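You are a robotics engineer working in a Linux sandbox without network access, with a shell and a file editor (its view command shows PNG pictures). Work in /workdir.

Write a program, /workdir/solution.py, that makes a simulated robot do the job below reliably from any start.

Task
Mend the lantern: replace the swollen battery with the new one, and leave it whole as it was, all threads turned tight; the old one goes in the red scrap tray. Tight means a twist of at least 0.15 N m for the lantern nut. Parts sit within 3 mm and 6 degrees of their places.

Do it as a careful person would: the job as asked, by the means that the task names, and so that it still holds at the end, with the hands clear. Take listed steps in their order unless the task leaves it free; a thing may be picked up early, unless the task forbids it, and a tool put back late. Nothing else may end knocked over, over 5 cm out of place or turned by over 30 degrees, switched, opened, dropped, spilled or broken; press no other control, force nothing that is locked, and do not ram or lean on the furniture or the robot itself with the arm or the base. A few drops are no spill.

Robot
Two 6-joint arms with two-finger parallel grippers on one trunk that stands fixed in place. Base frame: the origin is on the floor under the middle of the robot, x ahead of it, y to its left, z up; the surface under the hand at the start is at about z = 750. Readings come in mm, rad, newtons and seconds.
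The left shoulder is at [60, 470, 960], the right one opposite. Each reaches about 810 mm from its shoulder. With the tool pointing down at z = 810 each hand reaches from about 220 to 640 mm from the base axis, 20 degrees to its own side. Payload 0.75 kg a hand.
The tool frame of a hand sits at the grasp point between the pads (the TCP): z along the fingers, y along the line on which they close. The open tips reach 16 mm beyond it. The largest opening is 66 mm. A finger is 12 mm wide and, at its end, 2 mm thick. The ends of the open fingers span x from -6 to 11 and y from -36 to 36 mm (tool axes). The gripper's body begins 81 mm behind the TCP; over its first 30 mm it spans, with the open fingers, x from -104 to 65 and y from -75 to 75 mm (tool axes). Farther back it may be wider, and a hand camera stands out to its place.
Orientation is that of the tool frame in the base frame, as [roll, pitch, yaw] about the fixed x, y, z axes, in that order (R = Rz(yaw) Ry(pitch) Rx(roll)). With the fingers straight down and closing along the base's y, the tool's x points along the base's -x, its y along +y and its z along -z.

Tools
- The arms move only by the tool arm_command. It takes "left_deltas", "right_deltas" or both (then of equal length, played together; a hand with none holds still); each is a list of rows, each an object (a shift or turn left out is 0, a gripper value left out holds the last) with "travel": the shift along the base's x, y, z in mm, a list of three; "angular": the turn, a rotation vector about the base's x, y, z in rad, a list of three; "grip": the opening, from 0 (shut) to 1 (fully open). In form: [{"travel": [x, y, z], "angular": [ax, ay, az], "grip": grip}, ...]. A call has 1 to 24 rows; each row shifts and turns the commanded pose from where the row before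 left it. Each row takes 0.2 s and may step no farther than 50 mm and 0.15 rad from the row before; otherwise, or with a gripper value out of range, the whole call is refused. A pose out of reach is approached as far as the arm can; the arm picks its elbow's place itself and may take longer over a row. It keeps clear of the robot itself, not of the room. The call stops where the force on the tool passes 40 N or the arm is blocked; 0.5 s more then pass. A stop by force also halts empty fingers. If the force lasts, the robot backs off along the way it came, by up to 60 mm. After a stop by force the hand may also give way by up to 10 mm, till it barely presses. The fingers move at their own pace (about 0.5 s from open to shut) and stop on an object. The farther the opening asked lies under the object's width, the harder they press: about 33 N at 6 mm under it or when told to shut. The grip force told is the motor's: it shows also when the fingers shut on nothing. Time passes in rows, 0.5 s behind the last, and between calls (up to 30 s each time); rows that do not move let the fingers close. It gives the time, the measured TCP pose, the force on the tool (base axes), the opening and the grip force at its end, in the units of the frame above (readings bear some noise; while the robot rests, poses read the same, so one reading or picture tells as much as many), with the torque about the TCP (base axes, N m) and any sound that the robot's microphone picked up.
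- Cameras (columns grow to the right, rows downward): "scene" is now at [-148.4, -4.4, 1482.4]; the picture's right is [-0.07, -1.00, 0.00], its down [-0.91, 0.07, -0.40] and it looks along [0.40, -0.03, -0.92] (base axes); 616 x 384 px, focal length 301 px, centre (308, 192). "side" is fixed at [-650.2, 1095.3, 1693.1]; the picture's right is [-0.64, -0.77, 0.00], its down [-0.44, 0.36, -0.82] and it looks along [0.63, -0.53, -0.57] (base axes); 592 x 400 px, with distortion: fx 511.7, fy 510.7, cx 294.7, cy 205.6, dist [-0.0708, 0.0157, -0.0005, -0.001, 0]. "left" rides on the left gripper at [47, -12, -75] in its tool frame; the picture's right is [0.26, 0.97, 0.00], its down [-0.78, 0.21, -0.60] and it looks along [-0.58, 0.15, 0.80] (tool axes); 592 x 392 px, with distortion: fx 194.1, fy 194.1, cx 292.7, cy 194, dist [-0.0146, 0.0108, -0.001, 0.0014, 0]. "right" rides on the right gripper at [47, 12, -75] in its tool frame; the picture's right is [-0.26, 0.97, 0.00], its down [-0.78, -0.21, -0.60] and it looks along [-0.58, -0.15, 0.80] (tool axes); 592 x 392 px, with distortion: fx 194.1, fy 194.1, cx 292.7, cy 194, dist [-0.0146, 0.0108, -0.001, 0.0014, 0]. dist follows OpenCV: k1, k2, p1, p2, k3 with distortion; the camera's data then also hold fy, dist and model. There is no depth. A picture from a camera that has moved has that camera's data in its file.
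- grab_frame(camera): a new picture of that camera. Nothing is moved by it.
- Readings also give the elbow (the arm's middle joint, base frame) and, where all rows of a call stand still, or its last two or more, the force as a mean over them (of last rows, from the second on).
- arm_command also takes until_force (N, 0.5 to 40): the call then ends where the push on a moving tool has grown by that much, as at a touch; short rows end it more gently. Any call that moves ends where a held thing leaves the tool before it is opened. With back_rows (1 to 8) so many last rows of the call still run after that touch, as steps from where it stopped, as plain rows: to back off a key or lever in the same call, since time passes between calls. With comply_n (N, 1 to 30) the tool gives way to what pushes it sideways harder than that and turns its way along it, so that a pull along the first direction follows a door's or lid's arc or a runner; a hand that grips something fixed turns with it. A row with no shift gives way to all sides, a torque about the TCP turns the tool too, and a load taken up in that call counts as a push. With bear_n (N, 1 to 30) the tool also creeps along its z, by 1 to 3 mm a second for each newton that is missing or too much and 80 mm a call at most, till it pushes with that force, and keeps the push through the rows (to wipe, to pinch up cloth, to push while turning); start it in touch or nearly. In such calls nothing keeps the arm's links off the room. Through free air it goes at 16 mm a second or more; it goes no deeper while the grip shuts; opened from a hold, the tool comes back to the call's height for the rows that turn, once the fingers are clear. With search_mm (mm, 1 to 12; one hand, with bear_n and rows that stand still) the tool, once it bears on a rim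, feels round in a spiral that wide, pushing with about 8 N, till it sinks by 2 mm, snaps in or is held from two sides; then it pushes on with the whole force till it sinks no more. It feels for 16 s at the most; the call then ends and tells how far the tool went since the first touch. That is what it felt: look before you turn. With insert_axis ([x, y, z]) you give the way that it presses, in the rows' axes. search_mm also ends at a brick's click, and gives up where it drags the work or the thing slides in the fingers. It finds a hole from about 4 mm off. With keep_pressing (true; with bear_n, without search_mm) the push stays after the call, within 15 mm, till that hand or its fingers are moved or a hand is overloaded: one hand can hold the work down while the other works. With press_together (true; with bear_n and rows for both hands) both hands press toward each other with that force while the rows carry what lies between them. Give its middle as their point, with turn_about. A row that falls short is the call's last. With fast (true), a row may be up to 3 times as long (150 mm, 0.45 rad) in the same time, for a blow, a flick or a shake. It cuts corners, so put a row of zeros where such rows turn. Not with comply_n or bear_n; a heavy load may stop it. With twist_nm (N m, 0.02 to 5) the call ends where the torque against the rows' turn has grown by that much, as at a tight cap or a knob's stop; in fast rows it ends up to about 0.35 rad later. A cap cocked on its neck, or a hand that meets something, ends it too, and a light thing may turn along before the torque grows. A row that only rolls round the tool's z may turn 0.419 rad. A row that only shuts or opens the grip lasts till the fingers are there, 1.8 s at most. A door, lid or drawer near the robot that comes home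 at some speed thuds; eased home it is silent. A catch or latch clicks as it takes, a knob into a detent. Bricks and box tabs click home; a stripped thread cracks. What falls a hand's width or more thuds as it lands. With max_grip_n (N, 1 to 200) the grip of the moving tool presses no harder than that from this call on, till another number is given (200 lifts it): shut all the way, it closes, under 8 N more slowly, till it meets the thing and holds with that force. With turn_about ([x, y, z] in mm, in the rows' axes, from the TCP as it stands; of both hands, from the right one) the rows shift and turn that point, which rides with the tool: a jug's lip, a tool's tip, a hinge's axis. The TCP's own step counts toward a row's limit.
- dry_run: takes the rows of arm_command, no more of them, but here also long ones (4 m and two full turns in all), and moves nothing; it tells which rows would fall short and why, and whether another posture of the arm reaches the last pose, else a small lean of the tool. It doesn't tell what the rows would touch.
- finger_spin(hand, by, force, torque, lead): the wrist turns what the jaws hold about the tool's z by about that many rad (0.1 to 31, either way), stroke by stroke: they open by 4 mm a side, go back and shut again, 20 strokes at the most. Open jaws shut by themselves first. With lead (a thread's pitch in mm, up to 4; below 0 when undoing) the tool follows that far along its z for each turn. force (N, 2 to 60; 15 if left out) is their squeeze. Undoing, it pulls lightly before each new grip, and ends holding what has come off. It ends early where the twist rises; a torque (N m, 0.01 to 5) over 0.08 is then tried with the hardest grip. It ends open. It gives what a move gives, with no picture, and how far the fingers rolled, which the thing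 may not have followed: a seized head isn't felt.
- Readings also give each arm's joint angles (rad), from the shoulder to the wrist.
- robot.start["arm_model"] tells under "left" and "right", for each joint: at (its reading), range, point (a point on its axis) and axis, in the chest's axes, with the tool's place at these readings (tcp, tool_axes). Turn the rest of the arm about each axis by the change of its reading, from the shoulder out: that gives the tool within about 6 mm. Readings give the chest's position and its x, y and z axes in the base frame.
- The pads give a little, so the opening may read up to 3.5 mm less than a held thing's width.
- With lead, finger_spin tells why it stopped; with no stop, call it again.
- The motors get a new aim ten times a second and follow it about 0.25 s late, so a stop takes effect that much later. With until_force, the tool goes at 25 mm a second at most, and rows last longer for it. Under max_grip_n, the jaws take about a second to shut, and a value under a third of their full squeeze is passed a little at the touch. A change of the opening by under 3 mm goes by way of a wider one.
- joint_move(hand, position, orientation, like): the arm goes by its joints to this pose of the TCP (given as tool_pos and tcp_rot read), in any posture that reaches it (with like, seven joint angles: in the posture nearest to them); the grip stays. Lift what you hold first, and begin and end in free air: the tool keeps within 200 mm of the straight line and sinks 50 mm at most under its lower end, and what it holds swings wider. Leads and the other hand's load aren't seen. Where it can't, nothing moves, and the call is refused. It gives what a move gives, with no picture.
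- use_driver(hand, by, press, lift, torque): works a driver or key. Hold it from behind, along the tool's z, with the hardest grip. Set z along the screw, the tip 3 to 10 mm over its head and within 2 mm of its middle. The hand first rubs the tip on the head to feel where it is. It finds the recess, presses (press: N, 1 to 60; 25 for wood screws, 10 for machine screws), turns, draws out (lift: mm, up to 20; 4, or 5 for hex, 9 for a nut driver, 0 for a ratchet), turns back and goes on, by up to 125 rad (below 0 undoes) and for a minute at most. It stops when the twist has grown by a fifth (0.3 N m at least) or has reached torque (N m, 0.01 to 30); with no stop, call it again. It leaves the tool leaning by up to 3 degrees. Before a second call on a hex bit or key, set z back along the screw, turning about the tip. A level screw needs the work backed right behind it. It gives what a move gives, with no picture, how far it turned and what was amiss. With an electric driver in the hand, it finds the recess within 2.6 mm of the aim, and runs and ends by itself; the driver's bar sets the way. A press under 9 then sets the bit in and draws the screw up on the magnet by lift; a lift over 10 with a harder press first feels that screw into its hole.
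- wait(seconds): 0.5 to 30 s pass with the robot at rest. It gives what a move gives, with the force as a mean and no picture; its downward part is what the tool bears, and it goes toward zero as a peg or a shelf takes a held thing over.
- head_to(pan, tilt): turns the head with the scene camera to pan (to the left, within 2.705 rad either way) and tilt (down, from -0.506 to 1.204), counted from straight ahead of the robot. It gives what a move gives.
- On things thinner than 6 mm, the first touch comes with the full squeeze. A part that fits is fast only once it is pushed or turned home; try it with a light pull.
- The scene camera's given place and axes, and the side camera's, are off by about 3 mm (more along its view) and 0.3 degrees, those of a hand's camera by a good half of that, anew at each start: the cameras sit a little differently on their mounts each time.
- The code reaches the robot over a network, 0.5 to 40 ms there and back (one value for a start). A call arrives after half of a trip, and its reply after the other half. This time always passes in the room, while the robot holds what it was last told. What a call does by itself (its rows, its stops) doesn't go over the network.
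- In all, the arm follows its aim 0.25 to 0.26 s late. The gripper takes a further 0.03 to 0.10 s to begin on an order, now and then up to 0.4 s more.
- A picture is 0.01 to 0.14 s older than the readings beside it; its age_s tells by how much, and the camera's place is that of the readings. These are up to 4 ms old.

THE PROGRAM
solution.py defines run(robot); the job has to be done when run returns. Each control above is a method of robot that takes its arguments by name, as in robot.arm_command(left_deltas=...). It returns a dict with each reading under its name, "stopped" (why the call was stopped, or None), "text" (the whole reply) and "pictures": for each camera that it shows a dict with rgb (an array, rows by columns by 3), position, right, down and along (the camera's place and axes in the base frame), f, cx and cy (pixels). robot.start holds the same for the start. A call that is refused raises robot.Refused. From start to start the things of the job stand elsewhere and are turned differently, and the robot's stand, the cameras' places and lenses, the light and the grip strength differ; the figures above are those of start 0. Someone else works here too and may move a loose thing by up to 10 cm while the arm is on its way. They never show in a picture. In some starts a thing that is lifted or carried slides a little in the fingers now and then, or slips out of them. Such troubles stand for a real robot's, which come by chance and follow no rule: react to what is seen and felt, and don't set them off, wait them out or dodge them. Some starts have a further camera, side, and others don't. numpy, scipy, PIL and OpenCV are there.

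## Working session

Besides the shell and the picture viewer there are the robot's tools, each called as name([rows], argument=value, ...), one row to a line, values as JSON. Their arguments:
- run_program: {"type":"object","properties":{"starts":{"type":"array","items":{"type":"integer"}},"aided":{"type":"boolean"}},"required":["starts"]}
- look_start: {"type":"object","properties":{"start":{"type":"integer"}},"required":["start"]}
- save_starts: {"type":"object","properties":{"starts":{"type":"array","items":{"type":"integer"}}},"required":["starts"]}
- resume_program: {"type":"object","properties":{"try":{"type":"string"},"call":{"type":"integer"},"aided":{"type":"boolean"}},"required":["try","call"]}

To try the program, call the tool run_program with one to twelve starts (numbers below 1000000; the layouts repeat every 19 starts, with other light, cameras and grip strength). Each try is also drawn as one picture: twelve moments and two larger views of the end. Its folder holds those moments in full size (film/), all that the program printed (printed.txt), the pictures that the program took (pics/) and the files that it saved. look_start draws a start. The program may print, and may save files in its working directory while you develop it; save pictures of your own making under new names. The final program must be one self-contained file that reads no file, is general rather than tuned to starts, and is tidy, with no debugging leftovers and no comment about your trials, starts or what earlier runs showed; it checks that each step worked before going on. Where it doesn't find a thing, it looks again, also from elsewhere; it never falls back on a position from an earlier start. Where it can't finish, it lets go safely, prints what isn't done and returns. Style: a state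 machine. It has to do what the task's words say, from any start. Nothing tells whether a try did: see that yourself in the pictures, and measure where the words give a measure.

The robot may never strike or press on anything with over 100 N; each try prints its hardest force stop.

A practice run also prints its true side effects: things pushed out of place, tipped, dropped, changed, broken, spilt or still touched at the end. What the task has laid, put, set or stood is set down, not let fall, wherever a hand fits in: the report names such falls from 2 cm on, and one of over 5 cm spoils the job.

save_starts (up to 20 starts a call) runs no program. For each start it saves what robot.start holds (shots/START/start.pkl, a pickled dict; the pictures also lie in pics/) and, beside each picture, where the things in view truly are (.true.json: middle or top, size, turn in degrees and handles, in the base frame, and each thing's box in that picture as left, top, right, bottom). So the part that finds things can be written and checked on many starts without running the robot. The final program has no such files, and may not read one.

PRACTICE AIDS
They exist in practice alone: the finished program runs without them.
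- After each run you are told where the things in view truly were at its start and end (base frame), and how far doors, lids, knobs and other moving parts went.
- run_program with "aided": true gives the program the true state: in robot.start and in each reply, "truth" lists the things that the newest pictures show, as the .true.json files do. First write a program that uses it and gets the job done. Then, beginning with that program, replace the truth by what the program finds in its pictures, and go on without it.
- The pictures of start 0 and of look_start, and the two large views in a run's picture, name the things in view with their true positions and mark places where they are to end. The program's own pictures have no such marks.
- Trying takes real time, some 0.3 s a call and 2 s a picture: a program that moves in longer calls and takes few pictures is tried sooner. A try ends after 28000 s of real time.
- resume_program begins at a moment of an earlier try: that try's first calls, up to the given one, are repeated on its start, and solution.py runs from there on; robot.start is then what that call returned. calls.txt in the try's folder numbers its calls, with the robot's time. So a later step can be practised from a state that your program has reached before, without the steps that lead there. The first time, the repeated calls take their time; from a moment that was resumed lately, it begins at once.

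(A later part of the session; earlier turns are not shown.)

```bash
cd /workdir/src; cat a_geom* b_picture* c_shapes* d_world*
```

```text
"""Mend the lantern: swap its swollen battery for the new one and close it again.

The arms' readings are only roughly true, so one Kalman filter keeps the arms' errors, the cameras'
mounts and the poses of all things, and every picture corrects it by the edges of known shapes.
A state machine takes the lantern apart, changes the battery and puts it together again.
Lengths are in mm, angles in rad, poses are 4 x 4 matrices in the robot's base frame.
"""
from collections import Counter, namedtuple
from contextlib import suppress
from functools import partial

import cv2
import numpy as np
from scipy.ndimage import gaussian_filter1d
from scipy.spatial import ConvexHull, cKDTree
from scipy.spatial.transform import Rotation

# ---------------------------------------------------------------------------------------- geometry

X, Y, Z = np.eye(3)
DOWN = np.diag([-1.0, 1.0, -1.0])


def unit(v):
    return v / np.maximum(np.linalg.norm(v, axis=-1, keepdims=True), 1e-12)


def wrap(angle):
    return (angle + np.pi) % (2 * np.pi) - np.pi


def turn(vector):
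    return cv2.Rodrigues(np.asarray(vector, float))[0]


def turn_of(matrix):
    return Rotation.from_matrix(matrix[:3, :3]).as_rotvec()


def pose(position=(0, 0, 0), axes=np.eye(3)):
    T = np.eye(4)
    T[:3, :3], T[:3, 3] = axes, position
    return T


def upright(position, yaw=0.0):
    return pose(position, turn(Z * yaw))


def inverse(T):
    return pose(-T[:3, :3].T @ T[:3, 3], T[:3, :3].T)


def apply(T, points):
    return np.asarray(points, float) @ T[:3, :3].T + T[:3, 3]


def shifted(T, by):
    return pose(T[:3, 3] + by, T[:3, :3])


def raised(T, by):
    return shifted(T, Z * by)


def yaw_of(T):
    return np.arctan2(T[1, 0] - T[0, 1], T[0, 0] + T[1, 1])


def apart(A, B):
    """Level distance between two poses."""
    return np.linalg.norm(A[:2, 3] - B[:2, 3])


def angle_between(A, B):
    return np.linalg.norm(turn_of(A @ inverse(B)))


def nearest_rotation(matrix):
    u, _, v = np.linalg.svd(matrix)
    return u @ v


class Block:
    """A box, or the upright cylinder that fills it."""

    def __init__(self, low, high, is_round=False):
        self.low, self.high, self.is_round = np.array(low, float), np.array(high, float), is_round
        self.middle, self.half = (self.low + self.high) / 2, (self.high - self.low) / 2

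    def distance(self, points):
        d = np.abs(points - self.middle)
        if self.is_round:
            d = np.column_stack([np.hypot(d[:, 0], d[:, 1]) - self.half[0], d[:, 2] - self.half[2]])
        else:
            d = d - self.half
        return np.linalg.norm(np.maximum(d, 0), axis=1) + np.minimum(d.max(1), 0)

    def entry(self, eye, points):
        """Where each sight line enters the block (0 at the eye, 1 at the point), or infinity."""
        ray = points - eye
        ray = np.where(np.abs(ray) < 1e-9, 1e-9, ray)
        a, b = (self.low - eye) / ray, (self.high - eye) / ray
        near, far = np.minimum(a, b), np.maximum(a, b)
        if self.is_round:
            off, square = eye[:2] - self.middle[:2], (ray[:, :2] ** 2).sum(1)
            mid = -ray[:, :2] @ off / square
            room = mid ** 2 - (off @ off - self.half[0] ** 2) / square
            half = np.sign(room) * np.sqrt(np.abs(room))
            near[:, :2], far[:, :2] = (mid - half)[:, None], (mid + half)[:, None]
        near, far = near.max(1), far.min(1)
        return np.where((near < far) & (far > 0), near, np.inf)

    def skin(self, step=9.0):
        """Points spread over the block's surface."""
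        counts = np.ceil(2 * self.half / step).astype(int) + 1
        grid = np.stack(np.meshgrid(*[np.linspace(-1, 1, n) for n in counts]), -1).reshape(-1, 3)
        grid = grid[np.abs(grid).max(1) > 0.999]
        if self.is_round:
            grid[:, :2] = unit(grid[:, :2]) * np.abs(grid[:, :2]).max(1, keepdims=True)
        return self.middle + grid * self.half


def room(solids, T, points):
    """The least distance between these solids at pose T and the points."""
    local = apply(inverse(T), points)
    local = local[np.abs(local[:, :2]).max(1) < 135]
    return min(solid.distance(local).min(initial=100) for solid in solids)


def box(half_x, half_y, bottom, top):
    return Block((-half_x, -half_y, bottom), (half_x, half_y, top))


def drum(radius, bottom, top):
    return Block((-radius, -radius, bottom), (radius, radius, top), is_round=True)


# Edges are rows of five vectors: a point, the edge's direction, the way out of the shape, and the
# normals of the two faces that meet there. An edge shows where just one of them faces the eye.

def line(a, b, out, face, other_face=(0, 0, 0), step=3.0):
    a, b = np.array(a, float), np.array(b, float)
    count = max(3, round(np.linalg.norm(b - a) / step))
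    share = (np.arange(count)[:, None] + 1) / (count + 1)
    rest = np.array([unit(b - a), out, face, other_face], float)
    return np.concatenate([(a + (b - a) * share)[:, None], np.tile(rest, (count, 1, 1))], 1)


def box_outline(block, step=3.0):
    lines = []
    for k in range(3):
        along, u, v = np.roll(np.eye(3), -k, 0)
        for m, n in ((u, v), (u, -v), (-u, v), (-u, -v)):
            corner = block.middle + (m + n) * block.half
            lines.append(line(corner - along * block.half, corner + along * block.half, m + n, m, n, step))
    return np.concatenate(lines)


def ring(radius, height, face=Z, wall=False, count=36):
    angle = np.arange(count) * 2 * np.pi / count
    out = np.column_stack([np.cos(angle), np.sin(angle), 0 * angle])
    face = np.tile(face, (count, 1))
    return np.stack([out * radius + Z * height, np.cross(Z, out), out + face * wall, face, out * wall], 1)


def drum_outline(radius, bottom, top, count=36):
    return np.concatenate([ring(radius, top, Z, True, count), ring(radius, bottom, -Z, True, count)])


def patch(middle, u, v):
    """The border of a flat rectangular mark with half sides u and v; it faces along u x v."""
    middle, u, v = np.array([middle, u, v], float)
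    face = unit(np.cross(u, v))
    return np.concatenate([line(middle + a - b, middle + a + b, unit(a), face, step=2.0)
                           for a, b in ((u, v), (-u, v), (v, u), (-v, u))])


def moved(T, edges):
    edges = edges @ T[:3, :3].T
    edges[:, 0] += T[:3, 3]
    return edges


# ---------------------------------------------------------------------------------------- pictures

# A channel's least value on the colour that it tells, and its least fall at an edge: outright and as a share.
Channel = namedtuple('Channel', 'level step share', defaults=(0, 0.45))
CHANNELS = dict(green=Channel(5, 11), warm=Channel(22, 25), azure=Channel(35, 25), blue=Channel(25, 18),
                light=Channel(50, 22, 0.2), dark=Channel(180), grey=Channel(68))


class Picture:
    """One camera picture, split into the colour channels that the shapes are told by."""

    def __init__(self, data):
        r, g, b = np.moveaxis(np.asarray(data['rgb'], np.float32)[..., :3], -1, 0)
        least, most = np.min([r, g, b], 0), np.max([r, g, b], 0)
        self.channels = dict(green=g - (r + b) / 2, warm=r - 0.6 * g - 0.4 * b, azure=b - r, blue=b - g,
                             light=(r + g + b) / 3, dark=255 - (r + g + b) / 3, grey=100 * (least + 5) / (most + 5))
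        self.exposure = np.clip(cv2.dilate(most, np.ones((5, 5))) / 130, 0.35, 1)
        self.glare, self.tint = (least > 215) & (g > 240), (r - b) / (r + b + 10)
        self.height, self.width = r.shape
        self.given = pose(data['position'],
                          nearest_rotation(np.column_stack([data['right'], data['down'], data['along']])))
        self.focal = np.array([data['f'], data.get('fy', data['f'])])
        self.centre = np.array([data['cx'], data['cy']]) - 0.5
        self.distortion = np.array(data.get('dist', np.zeros(5)), float)
        self.open = np.zeros(r.shape, np.uint8)
        self.open[3:-3, 3:-3] = 1

    def project(self, points):
        """Pixels of points that are given in the camera's own frame."""
        flat = np.clip(points[..., :2] / np.maximum(points[..., 2:], 1.0), -3, 3)
        x, y = flat[..., 0], flat[..., 1]
        k1, k2, p1, p2, k3 = self.distortion
        rr = x * x + y * y
        gain = 1 + rr * (k1 + rr * (k2 + rr * k3))
        bent = np.stack([x * gain + 2 * p1 * x * y + p2 * (rr + 2 * x * x),
                         y * gain + 2 * p2 * x * y + p1 * (rr + 2 * y * y)], -1)
        return bent * self.focal + self.centre

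    def read(self, image, pixels):
        column = np.clip(np.rint(pixels[..., 0]), 0, self.width - 1).astype(int)
        row = np.clip(np.rint(pixels[..., 1]), 0, self.height - 1).astype(int)
        return image[row, column]

    def shows(self, pixels):
        return self.read(self.open, pixels) > 0

    def cover(self, points):
        """Marks what lies within the hull of these camera-frame points as hidden."""
        hull = cv2.convexHull(np.rint(self.project(points)).astype(np.int32))
        cv2.fillConvexPoly(self.open, hull, 0)
        cv2.polylines(self.open, [hull], True, 0, 5)

    def changes(self, earlier):
        """The pixels near which this picture differs from an earlier one from the same place."""
        change = np.max([np.abs(cv2.blur(self.channels[name] - earlier.channels[name], (5, 5)))
                         for name in ('light', 'warm')], axis=0)
        return cv2.dilate(change, np.ones((9, 9))) > 30

    def trace(self, edges):
        """Pixels and outward pixel normals of camera-frame edges."""
        pixels = self.project(edges[..., 0, :])
        along = unit(self.project(edges[..., 0, :] + 0.05 * edges[..., 1, :]) - pixels)
        normals = along[..., ::-1] * [1, -1]
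        out = self.project(edges[..., 0, :] + 0.05 * edges[..., 2, :]) - pixels
        return pixels, normals * np.where((out * normals).sum(-1, keepdims=True) < 0, -1, 1)

    def find_edges(self, feature, pixels, normals, reach):
        """How far along each normal the feature's colour step lies, and whether there is one."""
        offsets = np.arange(-np.ceil(reach.max()) - 3, np.ceil(reach.max()) + 3.1, 0.5)
        profile = 0
        for side in (-1, 0, 1):
            at = (pixels + side * normals[:, ::-1] * [1, -1])[:, None] + offsets[:, None] * normals[:, None]
            profile += cv2.remap(self.channels[feature.channel], at.astype(np.float32), None,
                                 cv2.INTER_LINEAR, borderMode=cv2.BORDER_REPLICATE) / 3
        slope = -2 * gaussian_filter1d(profile, 1.2, axis=1, order=1)
        slope = feature.sign * slope if feature.sign else np.abs(slope)
        peak = (slope >= np.roll(slope, 1, 1)) & (slope > np.roll(slope, -1, 1))
        far = np.abs(offsets) / reach[:, None]
        merit = np.where(peak & (far <= 1), slope * np.exp(-0.5 * far ** 2), 0)
        rows, best = np.arange(len(pixels)), np.clip(merit.argmax(1), 1, len(offsets) - 2)
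        a, b, c = (slope[rows, best + k] for k in (-1, 0, 1))
        found = (merit[rows, best] > 0) & (b > self.read(self.exposure, pixels) * CHANNELS[feature.channel].step / 4)
        return offsets[best] + 0.25 * (a - c) / np.minimum(a - 2 * b + c, -1e-6), found

    def has_step(self, feature, pixels, normals, span):
        """Whether the feature's colour lies `span` pixels to one side of each edge and not to the other."""
        image, step = self.channels[feature.channel], normals * ((feature.sign or 1) * span)[..., None]
        sides = self.read(image, pixels - step), self.read(image, pixels + step)
        low, high = sides[::-1] if feature.sign else np.sort(sides, axis=0)
        channel, scale = CHANNELS[feature.channel], self.read(self.exposure, pixels - step)
        return (high > scale * channel.level) & (high - low > np.maximum(scale * channel.step, channel.share * high))

    def support(self, feature, T, shifts, grain):
        """How many of a feature's edges show and should show, at its camera-frame pose T plus each shift."""
        edges = np.repeat(moved(T, feature.edges)[None], len(shifts), 0).astype(np.float32)
        edges[:, :, 0] += shifts[:, None]
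        facing = np.einsum('ijk,ijlk->ijl', edges[:, :, 0], edges[:, :, 3:]) < 0
        which, _ = chosen = np.nonzero(facing[..., 0] != facing[..., 1])
        edges = edges[chosen]
        pixels, normals = self.trace(edges)
        shown = self.shows(pixels)
        hit = self.has_step(feature, pixels, normals, np.maximum(0.8 * grain * self.focal[0] / edges[:, 0, 2], 1.3))
        return np.array([np.bincount(which, counted, len(shifts)) for counted in (shown & hit, shown)])


# ------------------------------------------------------------------------------------------ shapes

# A feature's channel is higher inside its edges than outside (sign 1), lower (-1) or either (0). `blur`
# is how well its edges are defined, in pixels. `against` names the only background that it shows on.
Feature = namedtuple('Feature', 'edges channel sign blur against', defaults=(1, 0.4, None))

# Standard deviations of a pose: three turns, then three shifts, in the axes of what it rides on.
SLIDING = np.array([0, 0, 0.04, 3, 3, 0])
ASKEW = np.array([0.04, 0.04, 0.1, 3.5, 3.5, 2.5])
SEATED = np.array([0.002, 0.002, 0.008, 0.3, 0.3, 0.2])
GRIPPED = np.array([0.012, 0.04, 0.03, 1.5, 0.7, 1.5])

# The TCP's height over a thing's foot, the gaps when it is held and the gap when it is let go, the
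# tool's yaws against the thing (the better ones first), its leans either way, the lean that gives its
# camera the best view, and how much the thing may shift as it is gripped.
Grip = namedtuple('Grip', 'height widths opening yaws leans best_lean play', defaults=((0, 0.2, 0.4), 0.0, GRIPPED))

# A shape's origin is the middle of its foot. `marks` are points with the channel that is high there,
# `grain` the step for searching it and `period` the turn after which it looks the same (0: round).
# `falls` are the poses over the ground in which it may lie once it has toppled, each with its marks.
Shape = namedtuple('Shape', 'name solids features marks grain period grip falls', defaults=(None, ()))

TABLE, FLOOR = 750.0, 756.0    # heights of the table and of the repair board's floor
ROD_TIP, RIM, LIP = 149.0, 50.0, 54.0    # heights on the lantern's base
LABEL = 37.5    # the height of a battery label's middle
CORE = np.mgrid[-5:6:5, -10:11:5, 8:55:5].reshape(3, -1).T    # points well within a battery
ALL_ROUND = np.arange(16) * np.pi / 8


def terminal(y, channel):
    return Feature(patch((0, y, 62.2), X * 8.4, Y * 5.3), channel)


def labels(x):
    faces = [patch((side * x, 0, LABEL), side * Y * 13.2, Z * 12.6) for side in (1, -1)]
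    return Feature(np.concatenate(faces), 'light')


def walls(half, height):
    return [Block(way * (half - 2) - extent, way * (half - 2) + extent + Z * height)
            for way in (X, Y, -X, -Y) for extent in [half * (X + Y) - (half - 2) * np.abs(way)]]


def toppled(*half_widths):
    return [(pose((-31, 0, height), turn(Y * np.pi / 2) @ turn(Z * k * np.pi / 2)), [((0, 0, 31), 'grey')])
< truncated lines 335-528 >
...turn self.state.copy(), self.covariance.copy(), [(t.anchor, t.parent, t.known) for t in self.things]

    def restore(self, saved):
        self.state, self.covariance = saved[0].copy(), saved[1].copy()
        for thing, kept in zip(self.things, saved[2]):
            thing.anchor, thing.parent, thing.known = kept

    def on_board(self, points, margin=0.0):
        local = np.abs(apply(inverse(self.board.pose()), points))
        return (local[..., 0] < 210 - margin) & (local[..., 1] < 105 - margin)

    def note_changes(self, picture):
        self.first_picture = self.first_picture or picture
        self.changes = picture.changes(self.first_picture)

    def has_changed(self, points):
        picture = self.first_picture
        return picture.read(self.changes, picture.project(apply(inverse(picture.given), points)))

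    def outline(self, picture, camera, things):
        """The features of these things, cut down to the edges that the picture should show."""
        eye, to_camera = camera.pose()[:3, 3], inverse(camera.pose())
        blockers = [(thing, inverse(thing.pose())) for thing in self.things[1:] if thing.known]
        items = []
        for thing, feature in [(thing, feature) for thing in things for feature in thing.shape.features]:
            edges = moved(thing.pose(), feature.edges)
            sight, seen = unit(edges[:, 0] - eye), apply(to_camera, edges[:, 0])
            facing, pixels = (sight[:, None] * edges[:, 3:]).sum(-1) < 0, picture.project(seen)
            keep = np.flatnonzero((facing[:, 0] != facing[:, 1]) & (seen[:, 2] > 20) & picture.shows(pixels)
                                  & (np.abs((sight * edges[:, 1]).sum(1)) < 0.93))
            if len(keep) < 6 or np.ptp(pixels, axis=0).max() < 4.5:
                continue
            keep = keep[::1 + int(1 / (np.median(np.linalg.norm(np.diff(pixels, axis=0), axis=1)) + 0.1))]
            beside = edges[keep, 0] + 1.2 * unit(edges[keep, 2])
            within = picture.project(apply(to_camera, edges[keep, 0] - 2 * feature.sign * unit(edges[keep, 2])))
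            clear = ~picture.read(picture.glare, within) | (feature.channel == 'light')
            ground = eye + (beside - eye) * (FLOOR - eye[2]) / (beside[:, 2:] - eye[2])
            if feature.against == BOARD.name:
                clear &= self.on_board(ground, 2)
            elif feature.against == 'table':
                clear &= ~self.on_board(ground, -2) & thing.has_fallen & (thing.parent is None)
            for other, to_other in blockers:
                entry = np.min([solid.entry(*apply(to_other, [eye]), apply(to_other, beside))
                                for solid in other.shape.solids], axis=0)
                clear &= entry > 1 - 1.5 / np.linalg.norm(beside - eye, axis=1)
                if feature.against in (BOARD.name, 'table') or feature.against == 'no green' and other in self.green:
                    clear &= np.isinf(entry)
                elif feature.against == other.name:
                    clear &= np.isfinite(entry)
            if clear.sum() >= 6:
                items.append((thing, feature._replace(edges=feature.edges[keep[clear]])))
        return items

    def fit(self, picture, camera, outline):
        """Corrects the state by the edges that `outline()` lists.

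        Returns the share of those edges that were found where they belong, and how many there are.
        """
        prior, identity = self.state.copy(), np.eye(len(self.state))
        for stage, share in enumerate((1, 0.6, 0.3, 0.1, 0)):
            if stage % 2 == 0:
                items = outline()
            if not items:
                return 0.0, 0
            terms = [self.measure(picture, camera, frame, feature, share) for frame, feature in items]
            linear = self.state.copy()
            for narrowing in (1, 0.8, 0.6, 0.5):
                information, pull = 0 * identity, 0 * prior
                for (_, feature), (rows, J, offset, found, reach, _) in zip(items, terms):
                    scale = np.maximum(0.3 * reach * narrowing, feature.blur)
                    miss = (offset - rows @ (J @ (self.state - linear))) / scale
                    weight = found / (scale * (1 + miss ** 2)) ** 2 * min(1, 20 / len(rows))
                    rows_1 = np.column_stack([rows, offset + rows @ (J @ (linear - prior))])
                    sums = weight @ rows_1    # blur widens or narrows each feature as a whole
                    moments = rows_1.T @ (rows_1 * weight[:, None]) - np.outer(sums, sums) / (weight.sum() + 20)
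                    information += J.T @ moments[:6, :6] @ J
                    pull += J.T @ moments[:6, 6]
                posterior = np.linalg.solve(identity + self.covariance @ information, self.covariance)
                self.state = prior + posterior @ pull
        self.covariance = (posterior + posterior.T) / 2
        shares = [np.mean(found & stepped & (np.abs(offset) < 0.6 + feature.blur))
                  for (_, feature), (_, _, offset, found, _, stepped) in zip(items, terms)]
        counts = [len(feature.edges) for _, feature in items]
        return np.average(shares, weights=np.minimum(counts, 30)), sum(counts)

    def measure(self, picture, camera, frame, feature, share):
        """Looks for a feature's edges, as far off as `share` of their uncertainty allows."""
        view = camera.pose()
        edges = moved(inverse(view) @ frame.pose(), feature.edges)
        pixels, normals = picture.trace(edges)
        slopes = ((picture.project(edges[:, :1] + 0.01 * np.eye(3)) - pixels[:, None]) * normals[:, None]).sum(-1)
        slopes = slopes @ view[:3, :3].T / 0.01
        rows = np.hstack([np.cross(apply(view, edges[:, 0]), slopes), slopes])
        J = frame.jacobian() - camera.jacobian()
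        spread = np.sqrt(np.maximum((rows @ (J @ self.covariance @ J.T) * rows).sum(1), 0))
        reach = 1.6 + feature.blur + share * np.minimum(2.5 * spread, 30)
        offset, found = picture.find_edges(feature, pixels, normals, reach)
        return rows, J, offset, found, reach, picture.has_step(feature, pixels, normals, np.full(len(pixels), 2.0))

    def seeds(self, picture, camera, thing, height, channel, grain):
        """The points at this height over the work place where the picture has the channel's colour."""
        seeds = np.mgrid[150:760:grain, -600:600:grain, 0:1].reshape(3, -1).T + Z * thing.level
        if thing.has_fallen:
            seeds[~self.on_board(seeds), 2] = TABLE
            seeds = seeds[self.on_board(seeds) | self.on_board(seeds, -160) & self.has_changed(seeds + Z * height)]
        elif thing is not self.board:
            seeds = seeds[self.on_board(seeds, -330 if thing is self.tray else -40 * (channel != 'dark'))]
        seeds += Z * height
        pixels = picture.project(apply(inverse(camera.pose()), seeds))
        coloured = picture.read(picture.channels[channel], pixels) > CHANNELS[channel].level
        return seeds[picture.shows(pixels) & coloured]

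    def guesses(self, picture, camera, thing):
        """The few poses of a free-standing thing and its riders that suit the picture's colours best."""
        to_camera, shape = inverse(camera.pose()), thing.shape
        riders = [(t.shape, np.eye(4) if t is thing else t.local()) for t in thing.family()
                  if t is thing or t not in (self.old, self.new)]
        features = [(feature._replace(edges=feature.edges[::2 + len(feature.edges) // 100]), local)
                    for rider, local in riders for feature in rider.features[:None if rider.falls else 1]
                    if feature.against != TRAY.name and (feature.against != 'table' or thing.has_fallen)]
        top, on_top = max(riders, key=lambda rider: rider[1][2, 3])
        size = np.linalg.norm(shape.features[0].edges[:, 0, :2], axis=1).max()
        found = []
        for rest, marks in [(np.eye(4), top.marks), *shape.falls * thing.has_fallen]:
            for mark, channel in marks:
                mark = apply(on_top, mark)
                seeds = self.seeds(picture, camera, thing, apply(rest, mark)[2], channel, shape.grain)
                is_off = ~self.on_board(seeds) & thing.has_fallen
                counts = {BOARD.name: ~is_off, 'table': is_off}
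                for yaw in np.arange(0, shape.period or 1e-9, min(0.25, 1.2 * shape.grain / size + 0.03)):
                    spin = upright((0, 0, 0), yaw) @ rest
                    places = seeds - apply(spin, mark)
                    shifts = places @ to_camera[:3, :3].T
                    hits, shown = sum(picture.support(feature, to_camera @ spin @ local, shifts, shape.grain)
                                      * counts.get(feature.against, 1) for feature, local in features)
                    share = hits / (shown + 6)
                    found += [(share[k], shifted(spin, places[k])) for k in np.argsort(-share)[:6]]
        best = []
        for score, guess in sorted(found, key=lambda item: -item[0])[:60]:
            if (len(best) < 4 + 4 * thing.has_fallen and score > 0.15
                    and all(apart(guess, T) > 10 or angle_between(guess, T) > 0.6 for T in best)
                    and self.has_room(thing, guess, -6) and not self.is_twin(picture, camera, thing, guess)):
                best.append(guess)
        return best

    def find_leaflet(self, picture, camera):
        """How far left of the board's middle the white leaflet begins: at the board's end, if that can't be seen."""
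        board, steps = self.board.pose(), np.arange(222, 340, 2)
        points = [[(x * np.sign(board[1, 0]), y, TABLE - FLOOR) for x in steps] for y in range(-70, 71, 10)]
        light = picture.read(picture.channels['light'], picture.project(apply(inverse(camera.pose()) @ board, points)))
        white = light > (np.median(light.min(1)) + np.median(light[:, -10:])) / 2 + 5
        return np.percentile(steps[white.argmax(1)], 15) - 3

    def has_room(self, thing, T, least):
        """Whether the thing could be at this pose without running into another that stands free."""
        return all(room(other.shape.solids, other.pose(), apply(T, thing.skin)) > least for other in self.things[2:]
                   if other.known and not other.parent and not other.doubtful and other is not thing)

    def is_twin(self, picture, camera, thing, T):
        """Whether it is the other loose battery that shows at this pose of a lost one: the old one has yellowed."""
        tint = np.mean(picture.read(picture.tint, picture.project(apply(inverse(camera.pose()) @ T, CORE))))
        are_loose = all(not each.parent and (each.known or each.has_fallen) for each in (self.old, self.new))
        return are_loose and thing.has_fallen and thing is (self.new if tint > -0.025 else self.old)

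    def in_view(self, picture, camera, thing):
        """Whether the thing's middle should lie in the picture."""
        middle = apply(inverse(camera.pose()) @ thing.pose(), thing.skin.mean(0))
        return middle[2] > 20 and np.all(np.abs(picture.project(middle) / picture.centre - 1) < 0.97)

    def second_tries(self, picture, camera, thing):
        """Other starts for a fit, as (the score under which it is worth trying, its handicap, its setup)."""
        if thing is self.board:
            for slack in (1, 2.5) if camera.parent else ():    # the arm's joints may have shifted within their play
                yield 0.95 - 0.1 * slack, 0.04 * slack, partial(camera.parent.loosen, slack * JOINT_PLAY)
            for way in sorted(np.mgrid[-1:2, -1:2, -1:2].reshape(3, -1).T, key=np.linalg.norm)[1:]:
                if camera.parent and not camera.oriented:
                    yield 0.8, 0.1, partial(camera.parent.tilt, 0.09 * way)
            return
        play = thing.shape.grip.play if thing.parent else SLIDING
        for slack in (1, 3) if self.in_view(picture, camera, thing) else ():
            yield 1 - 0.1 * slack, 0.04 * slack, partial(thing.loosen, slack * play)
        for axis in ((X, Y, Z) if thing.lies() else (Z,)) if thing in (self.old, self.new) else ():
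            flip = pose(Z * LABEL, turn(axis * np.pi)) @ pose(Z * -LABEL)    # a label is the same either way round
            yield 0.9, 0.1, partial(thing.put, thing.local() @ flip, play / 2, thing.parent)
        for slide in (8, 16, 24, 32) if thing.parent else ():    # a held thing may have slid down in the fingers
            local = inverse(thing.carrier()) @ raised(thing.pose(), -slide)
            yield 0.72, 0.08, partial(thing.put, local, 2 * play, thing.parent)

    def locate(self, picture, camera, thing, search=False):
        """Updates a thing and its riders from the picture. Tells whether the picture shows it."""
        def attempt(handicap, enough=20):
            nonlocal best, outcome
            share, count = self.fit(picture, camera, lambda: self.outline(picture, camera, thing.family()))
            score = share * min(1, count / enough) - handicap * max(1, 60 / (count + 1))
            if score > best and (not search or self.has_room(thing, thing.pose(), -4)):
                best, outcome = score, self.save()
            self.restore(before)
            return count

        best, before, outcome = 0, self.save(), None
        expected = attempt(0) if thing.known else 0
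        for worth, handicap, set_up in self.second_tries(picture, camera, thing) if thing.known else ():
            if best < worth:
                set_up()
                attempt(handicap)
        guesses = self.guesses(picture, camera, thing) if search and best < 0.72 else []
        thing.hint = apply(guesses[0], thing.shape.marks[0][0]) if guesses else None
        for guess in guesses:
            period, change = thing.shape.period or 1e-6, yaw_of(thing.pose()) - yaw_of(guess)
            guess = guess @ upright((0, 0, 0), period * round(change / period))    # the nearest yaw that looks alike
            lies, strayed = guess[2, 2] < 0.5, thing.has_fallen * min(1, apart(guess, thing.pose()) / 250)
            thing.put(guess, ASKEW if lies else SLIDING * [1, 1, 2, *[thing.shape.grain / 3] * 3])
            attempt(0.1 + 0.05 * strayed, 100 if lies else 35)
        if best < (0.45 if search or thing is self.board else 0.3):
            thing.doubtful |= (best < 0.13 and expected >= 30 and not thing.parent
                               and thing is not self.board and self.in_view(picture, camera, thing))
            return False
        self.restore(outcome)
        thing.doubtful = False
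        return True

    def fills_tray(self, picture, camera):
        """Whether something that is not red lies in the scrap tray."""
        points = np.mgrid[-44:45:4, -44:45:4, 18:19].reshape(3, -1).T
        pixels = picture.project(apply(inverse(camera.pose()) @ self.tray.pose(), points))
        warm = picture.read(picture.channels['warm'], pixels)
        return np.mean(warm < 0.3 * np.percentile(warm, 75)) > 0.03
```

```bash
cd /workdir/src; sed -n 75,200p c_shapes*; sed -n 1,140p d_world*; wc -l *
```

```text
NEW = Shape('new battery', [box(11, 17, 0, 62)],
            [Feature(box_outline(box(10.6, 16.6, 0, 61.8)), 'azure', -1, against=BOARD.name),
             Feature(box_outline(box(10.6, 16.6, 0, 61.8)), 'light', 0, against='table'),
             terminal(-10.1, 'warm'), terminal(10.1, 'blue'), labels(11.2)],
            [((0, -10.1, 62), 'warm'), ((0, 0, 8), 'dark')], 2.5, 2 * np.pi,
            Grip(67, [33, 22], 43, (0, np.pi, np.pi / 2, -np.pi / 2), (0, 0.2, 0.4, 0.6), -0.2), toppled(11, 17))
OLD = Shape('swollen battery', [box(9.5, 15.6, 0, 62), box(12.5, 14, 6, 56)],
            [Feature(box_outline(box(9.5, 15.6, 0, 62)), 'azure', -1, 0.9, BOARD.name),
             Feature(box_outline(box(9.5, 15.6, 0, 62)), 'warm', -1, 0.9, TRAY.name),
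             Feature(box_outline(box(9.5, 15.6, 0, 62)), 'light', 0, 0.9, 'table'),
             terminal(-10.1, 'warm'), labels(12.9)],
            NEW.marks, 2.5, 2 * np.pi, NEW.grip, toppled(12.5, 15.6))


def finger_edges(gap):
    """The straight parts of both fingers' outlines, as the hand's camera sees them."""
    h, lines = gap / 2, []
    for side in ([1, 1, 1], [1, -1, 1]):
        for a, b, out in (((9, h + 3.6, 13.6), (14, h + 14.6, -11), X),
                          ((-2.2, h + 0.3, 12.8), (-15.4, h + 3.95, -24), -Y),
                          ((9.5, h + 0.05, 16), (0, h, 16), -Y)):
            lines.append(line(a, b, out, -Z, step=2.0) * side)
    return np.concatenate(lines)


def finger_hulls(gap):
    """Points whose hull in the hand's camera covers one finger, for each finger."""
    points = np.array([(10.5, 0, 16), (-1, 0, 16), (9, 3, 16), (14.5, 16, -14), (-15.4, 4, -24), (-28, 7, -60),
                       (19, 28, -32), (19, 45, -36), (0, 50, -75), (-28, 50, -75)]) + Y * gap / 2
    return points, points * [1, -1, 1]


def gripper_solids(gap):
    solids = [Block((-55, -75, -260), (42, 75, -81)), Block((-104, -48, -260), (65, 48, -81)),
              Block((-16, -35, -81), (30, 35, -72)), Block((30, -35, -81), (65, 35, -68))]
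    for low, high in (((-6, 0, 0), (12, 9, 16)), ((-14, 0, -20), (16, 20, 0)), ((-36, 0, -81), (28, 42, -20))):
        low, high = np.array([low, high]) + Y * gap / 2
        solids += [Block(low, high), Block((low[0], -high[1], low[2]), (high[0], -low[1], high[2]))]
    return solids


# -------------------------------------------------------------------------------------- estimation

JOINT_PLAY = np.array([0.003, 0.003, 0.003, 0.015, 0.015, 0.015])


def cross_matrix(v):
    return np.cross(np.eye(3), v)


def nudged(T, change):
    return pose(T[:3, 3] + change[3:], turn(change[:3]) @ T[:3, :3])


def twist_matrix(axes, point):
    """Maps a turn about `point` and a shift, both given in `axes`, to a twist about the origin."""
    return np.block([[axes, np.zeros((3, 3))], [cross_matrix(point) @ axes, axes]])


class Frame:
    """An estimated pose that rides on a parent frame, or on none."""

    def __init__(self, world, anchor, spread, parent=None):
        self.world, self.anchor, self.parent = world, anchor, parent
        self.slots = world.allot(spread)

    def carrier(self):
        return self.parent.pose() if self.parent else np.eye(4)

    def local(self):
        return nudged(self.anchor, self.world.state[self.slots])

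    def pose(self):
        return self.carrier() @ self.local()

    def jacobian(self):
        """The frame's twist for each change of the world's state."""
        J = self.parent.jacobian() if self.parent else np.zeros((6, len(self.world.state)))
        J[:, self.slots] += twist_matrix(self.carrier()[:3, :3], self.pose()[:3, 3])
        return J


class Camera(Frame):
    """A camera's frame. It is oriented once it has seen the board."""

    oriented = False


class Thing(Frame):
    """A thing of the job. It stands free, sits on another thing or is held."""

    known = doubtful = has_fallen = False
    hint = None    # where the last search saw something like it, though not well enough

    def __init__(self, world, shape, level=FLOOR):
        super().__init__(world, np.eye(4), np.zeros(6))
        self.shape, self.name, self.level = shape, shape.name, level
        self.skin = np.concatenate([solid.skin() for solid in shape.solids] or [np.zeros((0, 3))])

    def family(self):
        return [self] + [thing for thing in self.world.things if thing.parent is self and thing.known]

    def points(self):
        return apply(self.pose(), self.skin)

    def loosen(self, spread):
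        spread = np.array(spread, float)
        if not self.shape.period and not self.parent:
            spread[2] = 0
        self.world.covariance[self.slots, self.slots] += spread ** 2

    def put(self, local, spread, parent=None):
        """Forgets the thing's pose and starts anew from this one."""
        world = self.world
        self.anchor, self.parent, self.known = local, parent, True
        world.state[self.slots] = world.covariance[self.slots, :] = world.covariance[:, self.slots] = 0
        self.loosen(spread)

    def lies(self):
        return self.pose()[2, 2] < 0.5

    def rest(self):
        """Of its poses over the ground, standing or toppled, the one that is most like its present one."""
        rests = [np.eye(4)] + [rest for rest, _ in self.shape.falls]
        return max(rests, key=lambda rest: rest[2, :3] @ self.pose()[2, :3])

    def lose(self):
        """Takes the thing to have landed in some way, somewhere near where it was."""
        self.put(self.pose(), SLIDING)
        self.known, self.doubtful, self.has_fallen = False, True, True

    def hand_over(self, parent, spread):
        """Lets the thing ride on another parent from where it is."""
        world, here, J = self.world, self.pose(), self.jacobian()
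        self.parent = parent
        self.anchor, world.state[self.slots] = inverse(self.carrier()) @ here, 0
        change = np.eye(len(world.state))
        change[self.slots] = np.linalg.solve(twist_matrix(self.carrier()[:3, :3], here[:3, 3]),
                                             J - parent.jacobian())
        world.covariance = change @ world.covariance @ change.T
        self.loosen(spread)


class World:
    """The Kalman filter over all frames, and the ways to see things in a picture."""

    def __init__(self):
        self.state, self.covariance, self.things = np.zeros(0), np.zeros((0, 0)), []
        self.board, self.tray = self.add(BOARD), self.add(TRAY, TABLE)
        self.base, self.deck, self.globe, self.nut, self.new, self.old = (
            self.add(shape) for shape in (BASE, DECK, GLOBE, NUT, NEW, OLD))
        self.green = self.base, self.deck, self.globe
        self.first_picture = self.changes = None    # the head's first picture, and where its last like one differs

    def add(self, shape, level=FLOOR):
        self.things.append(Thing(self, shape, level))
        return self.things[-1]

    def allot(self, spread):
        slots = len(self.state) + np.arange(len(spread))
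        self.state = np.pad(self.state, (0, len(spread)))
        self.covariance = np.pad(self.covariance, (0, len(spread)))
        self.covariance[slots, slots] = np.square(spread)
        return slots

    def save(self):
        return self.state.copy(), self.covariance.copy(), [(t.anchor, t.parent, t.known) for t in self.things]

    def restore(self, saved):
        self.state, self.covariance = saved[0].copy(), saved[1].copy()
        for thing, kept in zip(self.things, saved[2]):
            thing.anchor, thing.parent, thing.known = kept

    def on_board(self, points, margin=0.0):
        local = np.abs(apply(inverse(self.board.pose()), points))
        return (local[..., 0] < 210 - margin) & (local[..., 1] < 105 - margin)

    def note_changes(self, picture):
        self.first_picture = self.first_picture or picture
  182 a_geom.py
  105 b_picture.py
  113 c_shapes.py
  354 d_world.py
  253 e_arm.py
  184 f_plan.py
  317 g_hands.py
  410 h_job.py
 1918 total
```

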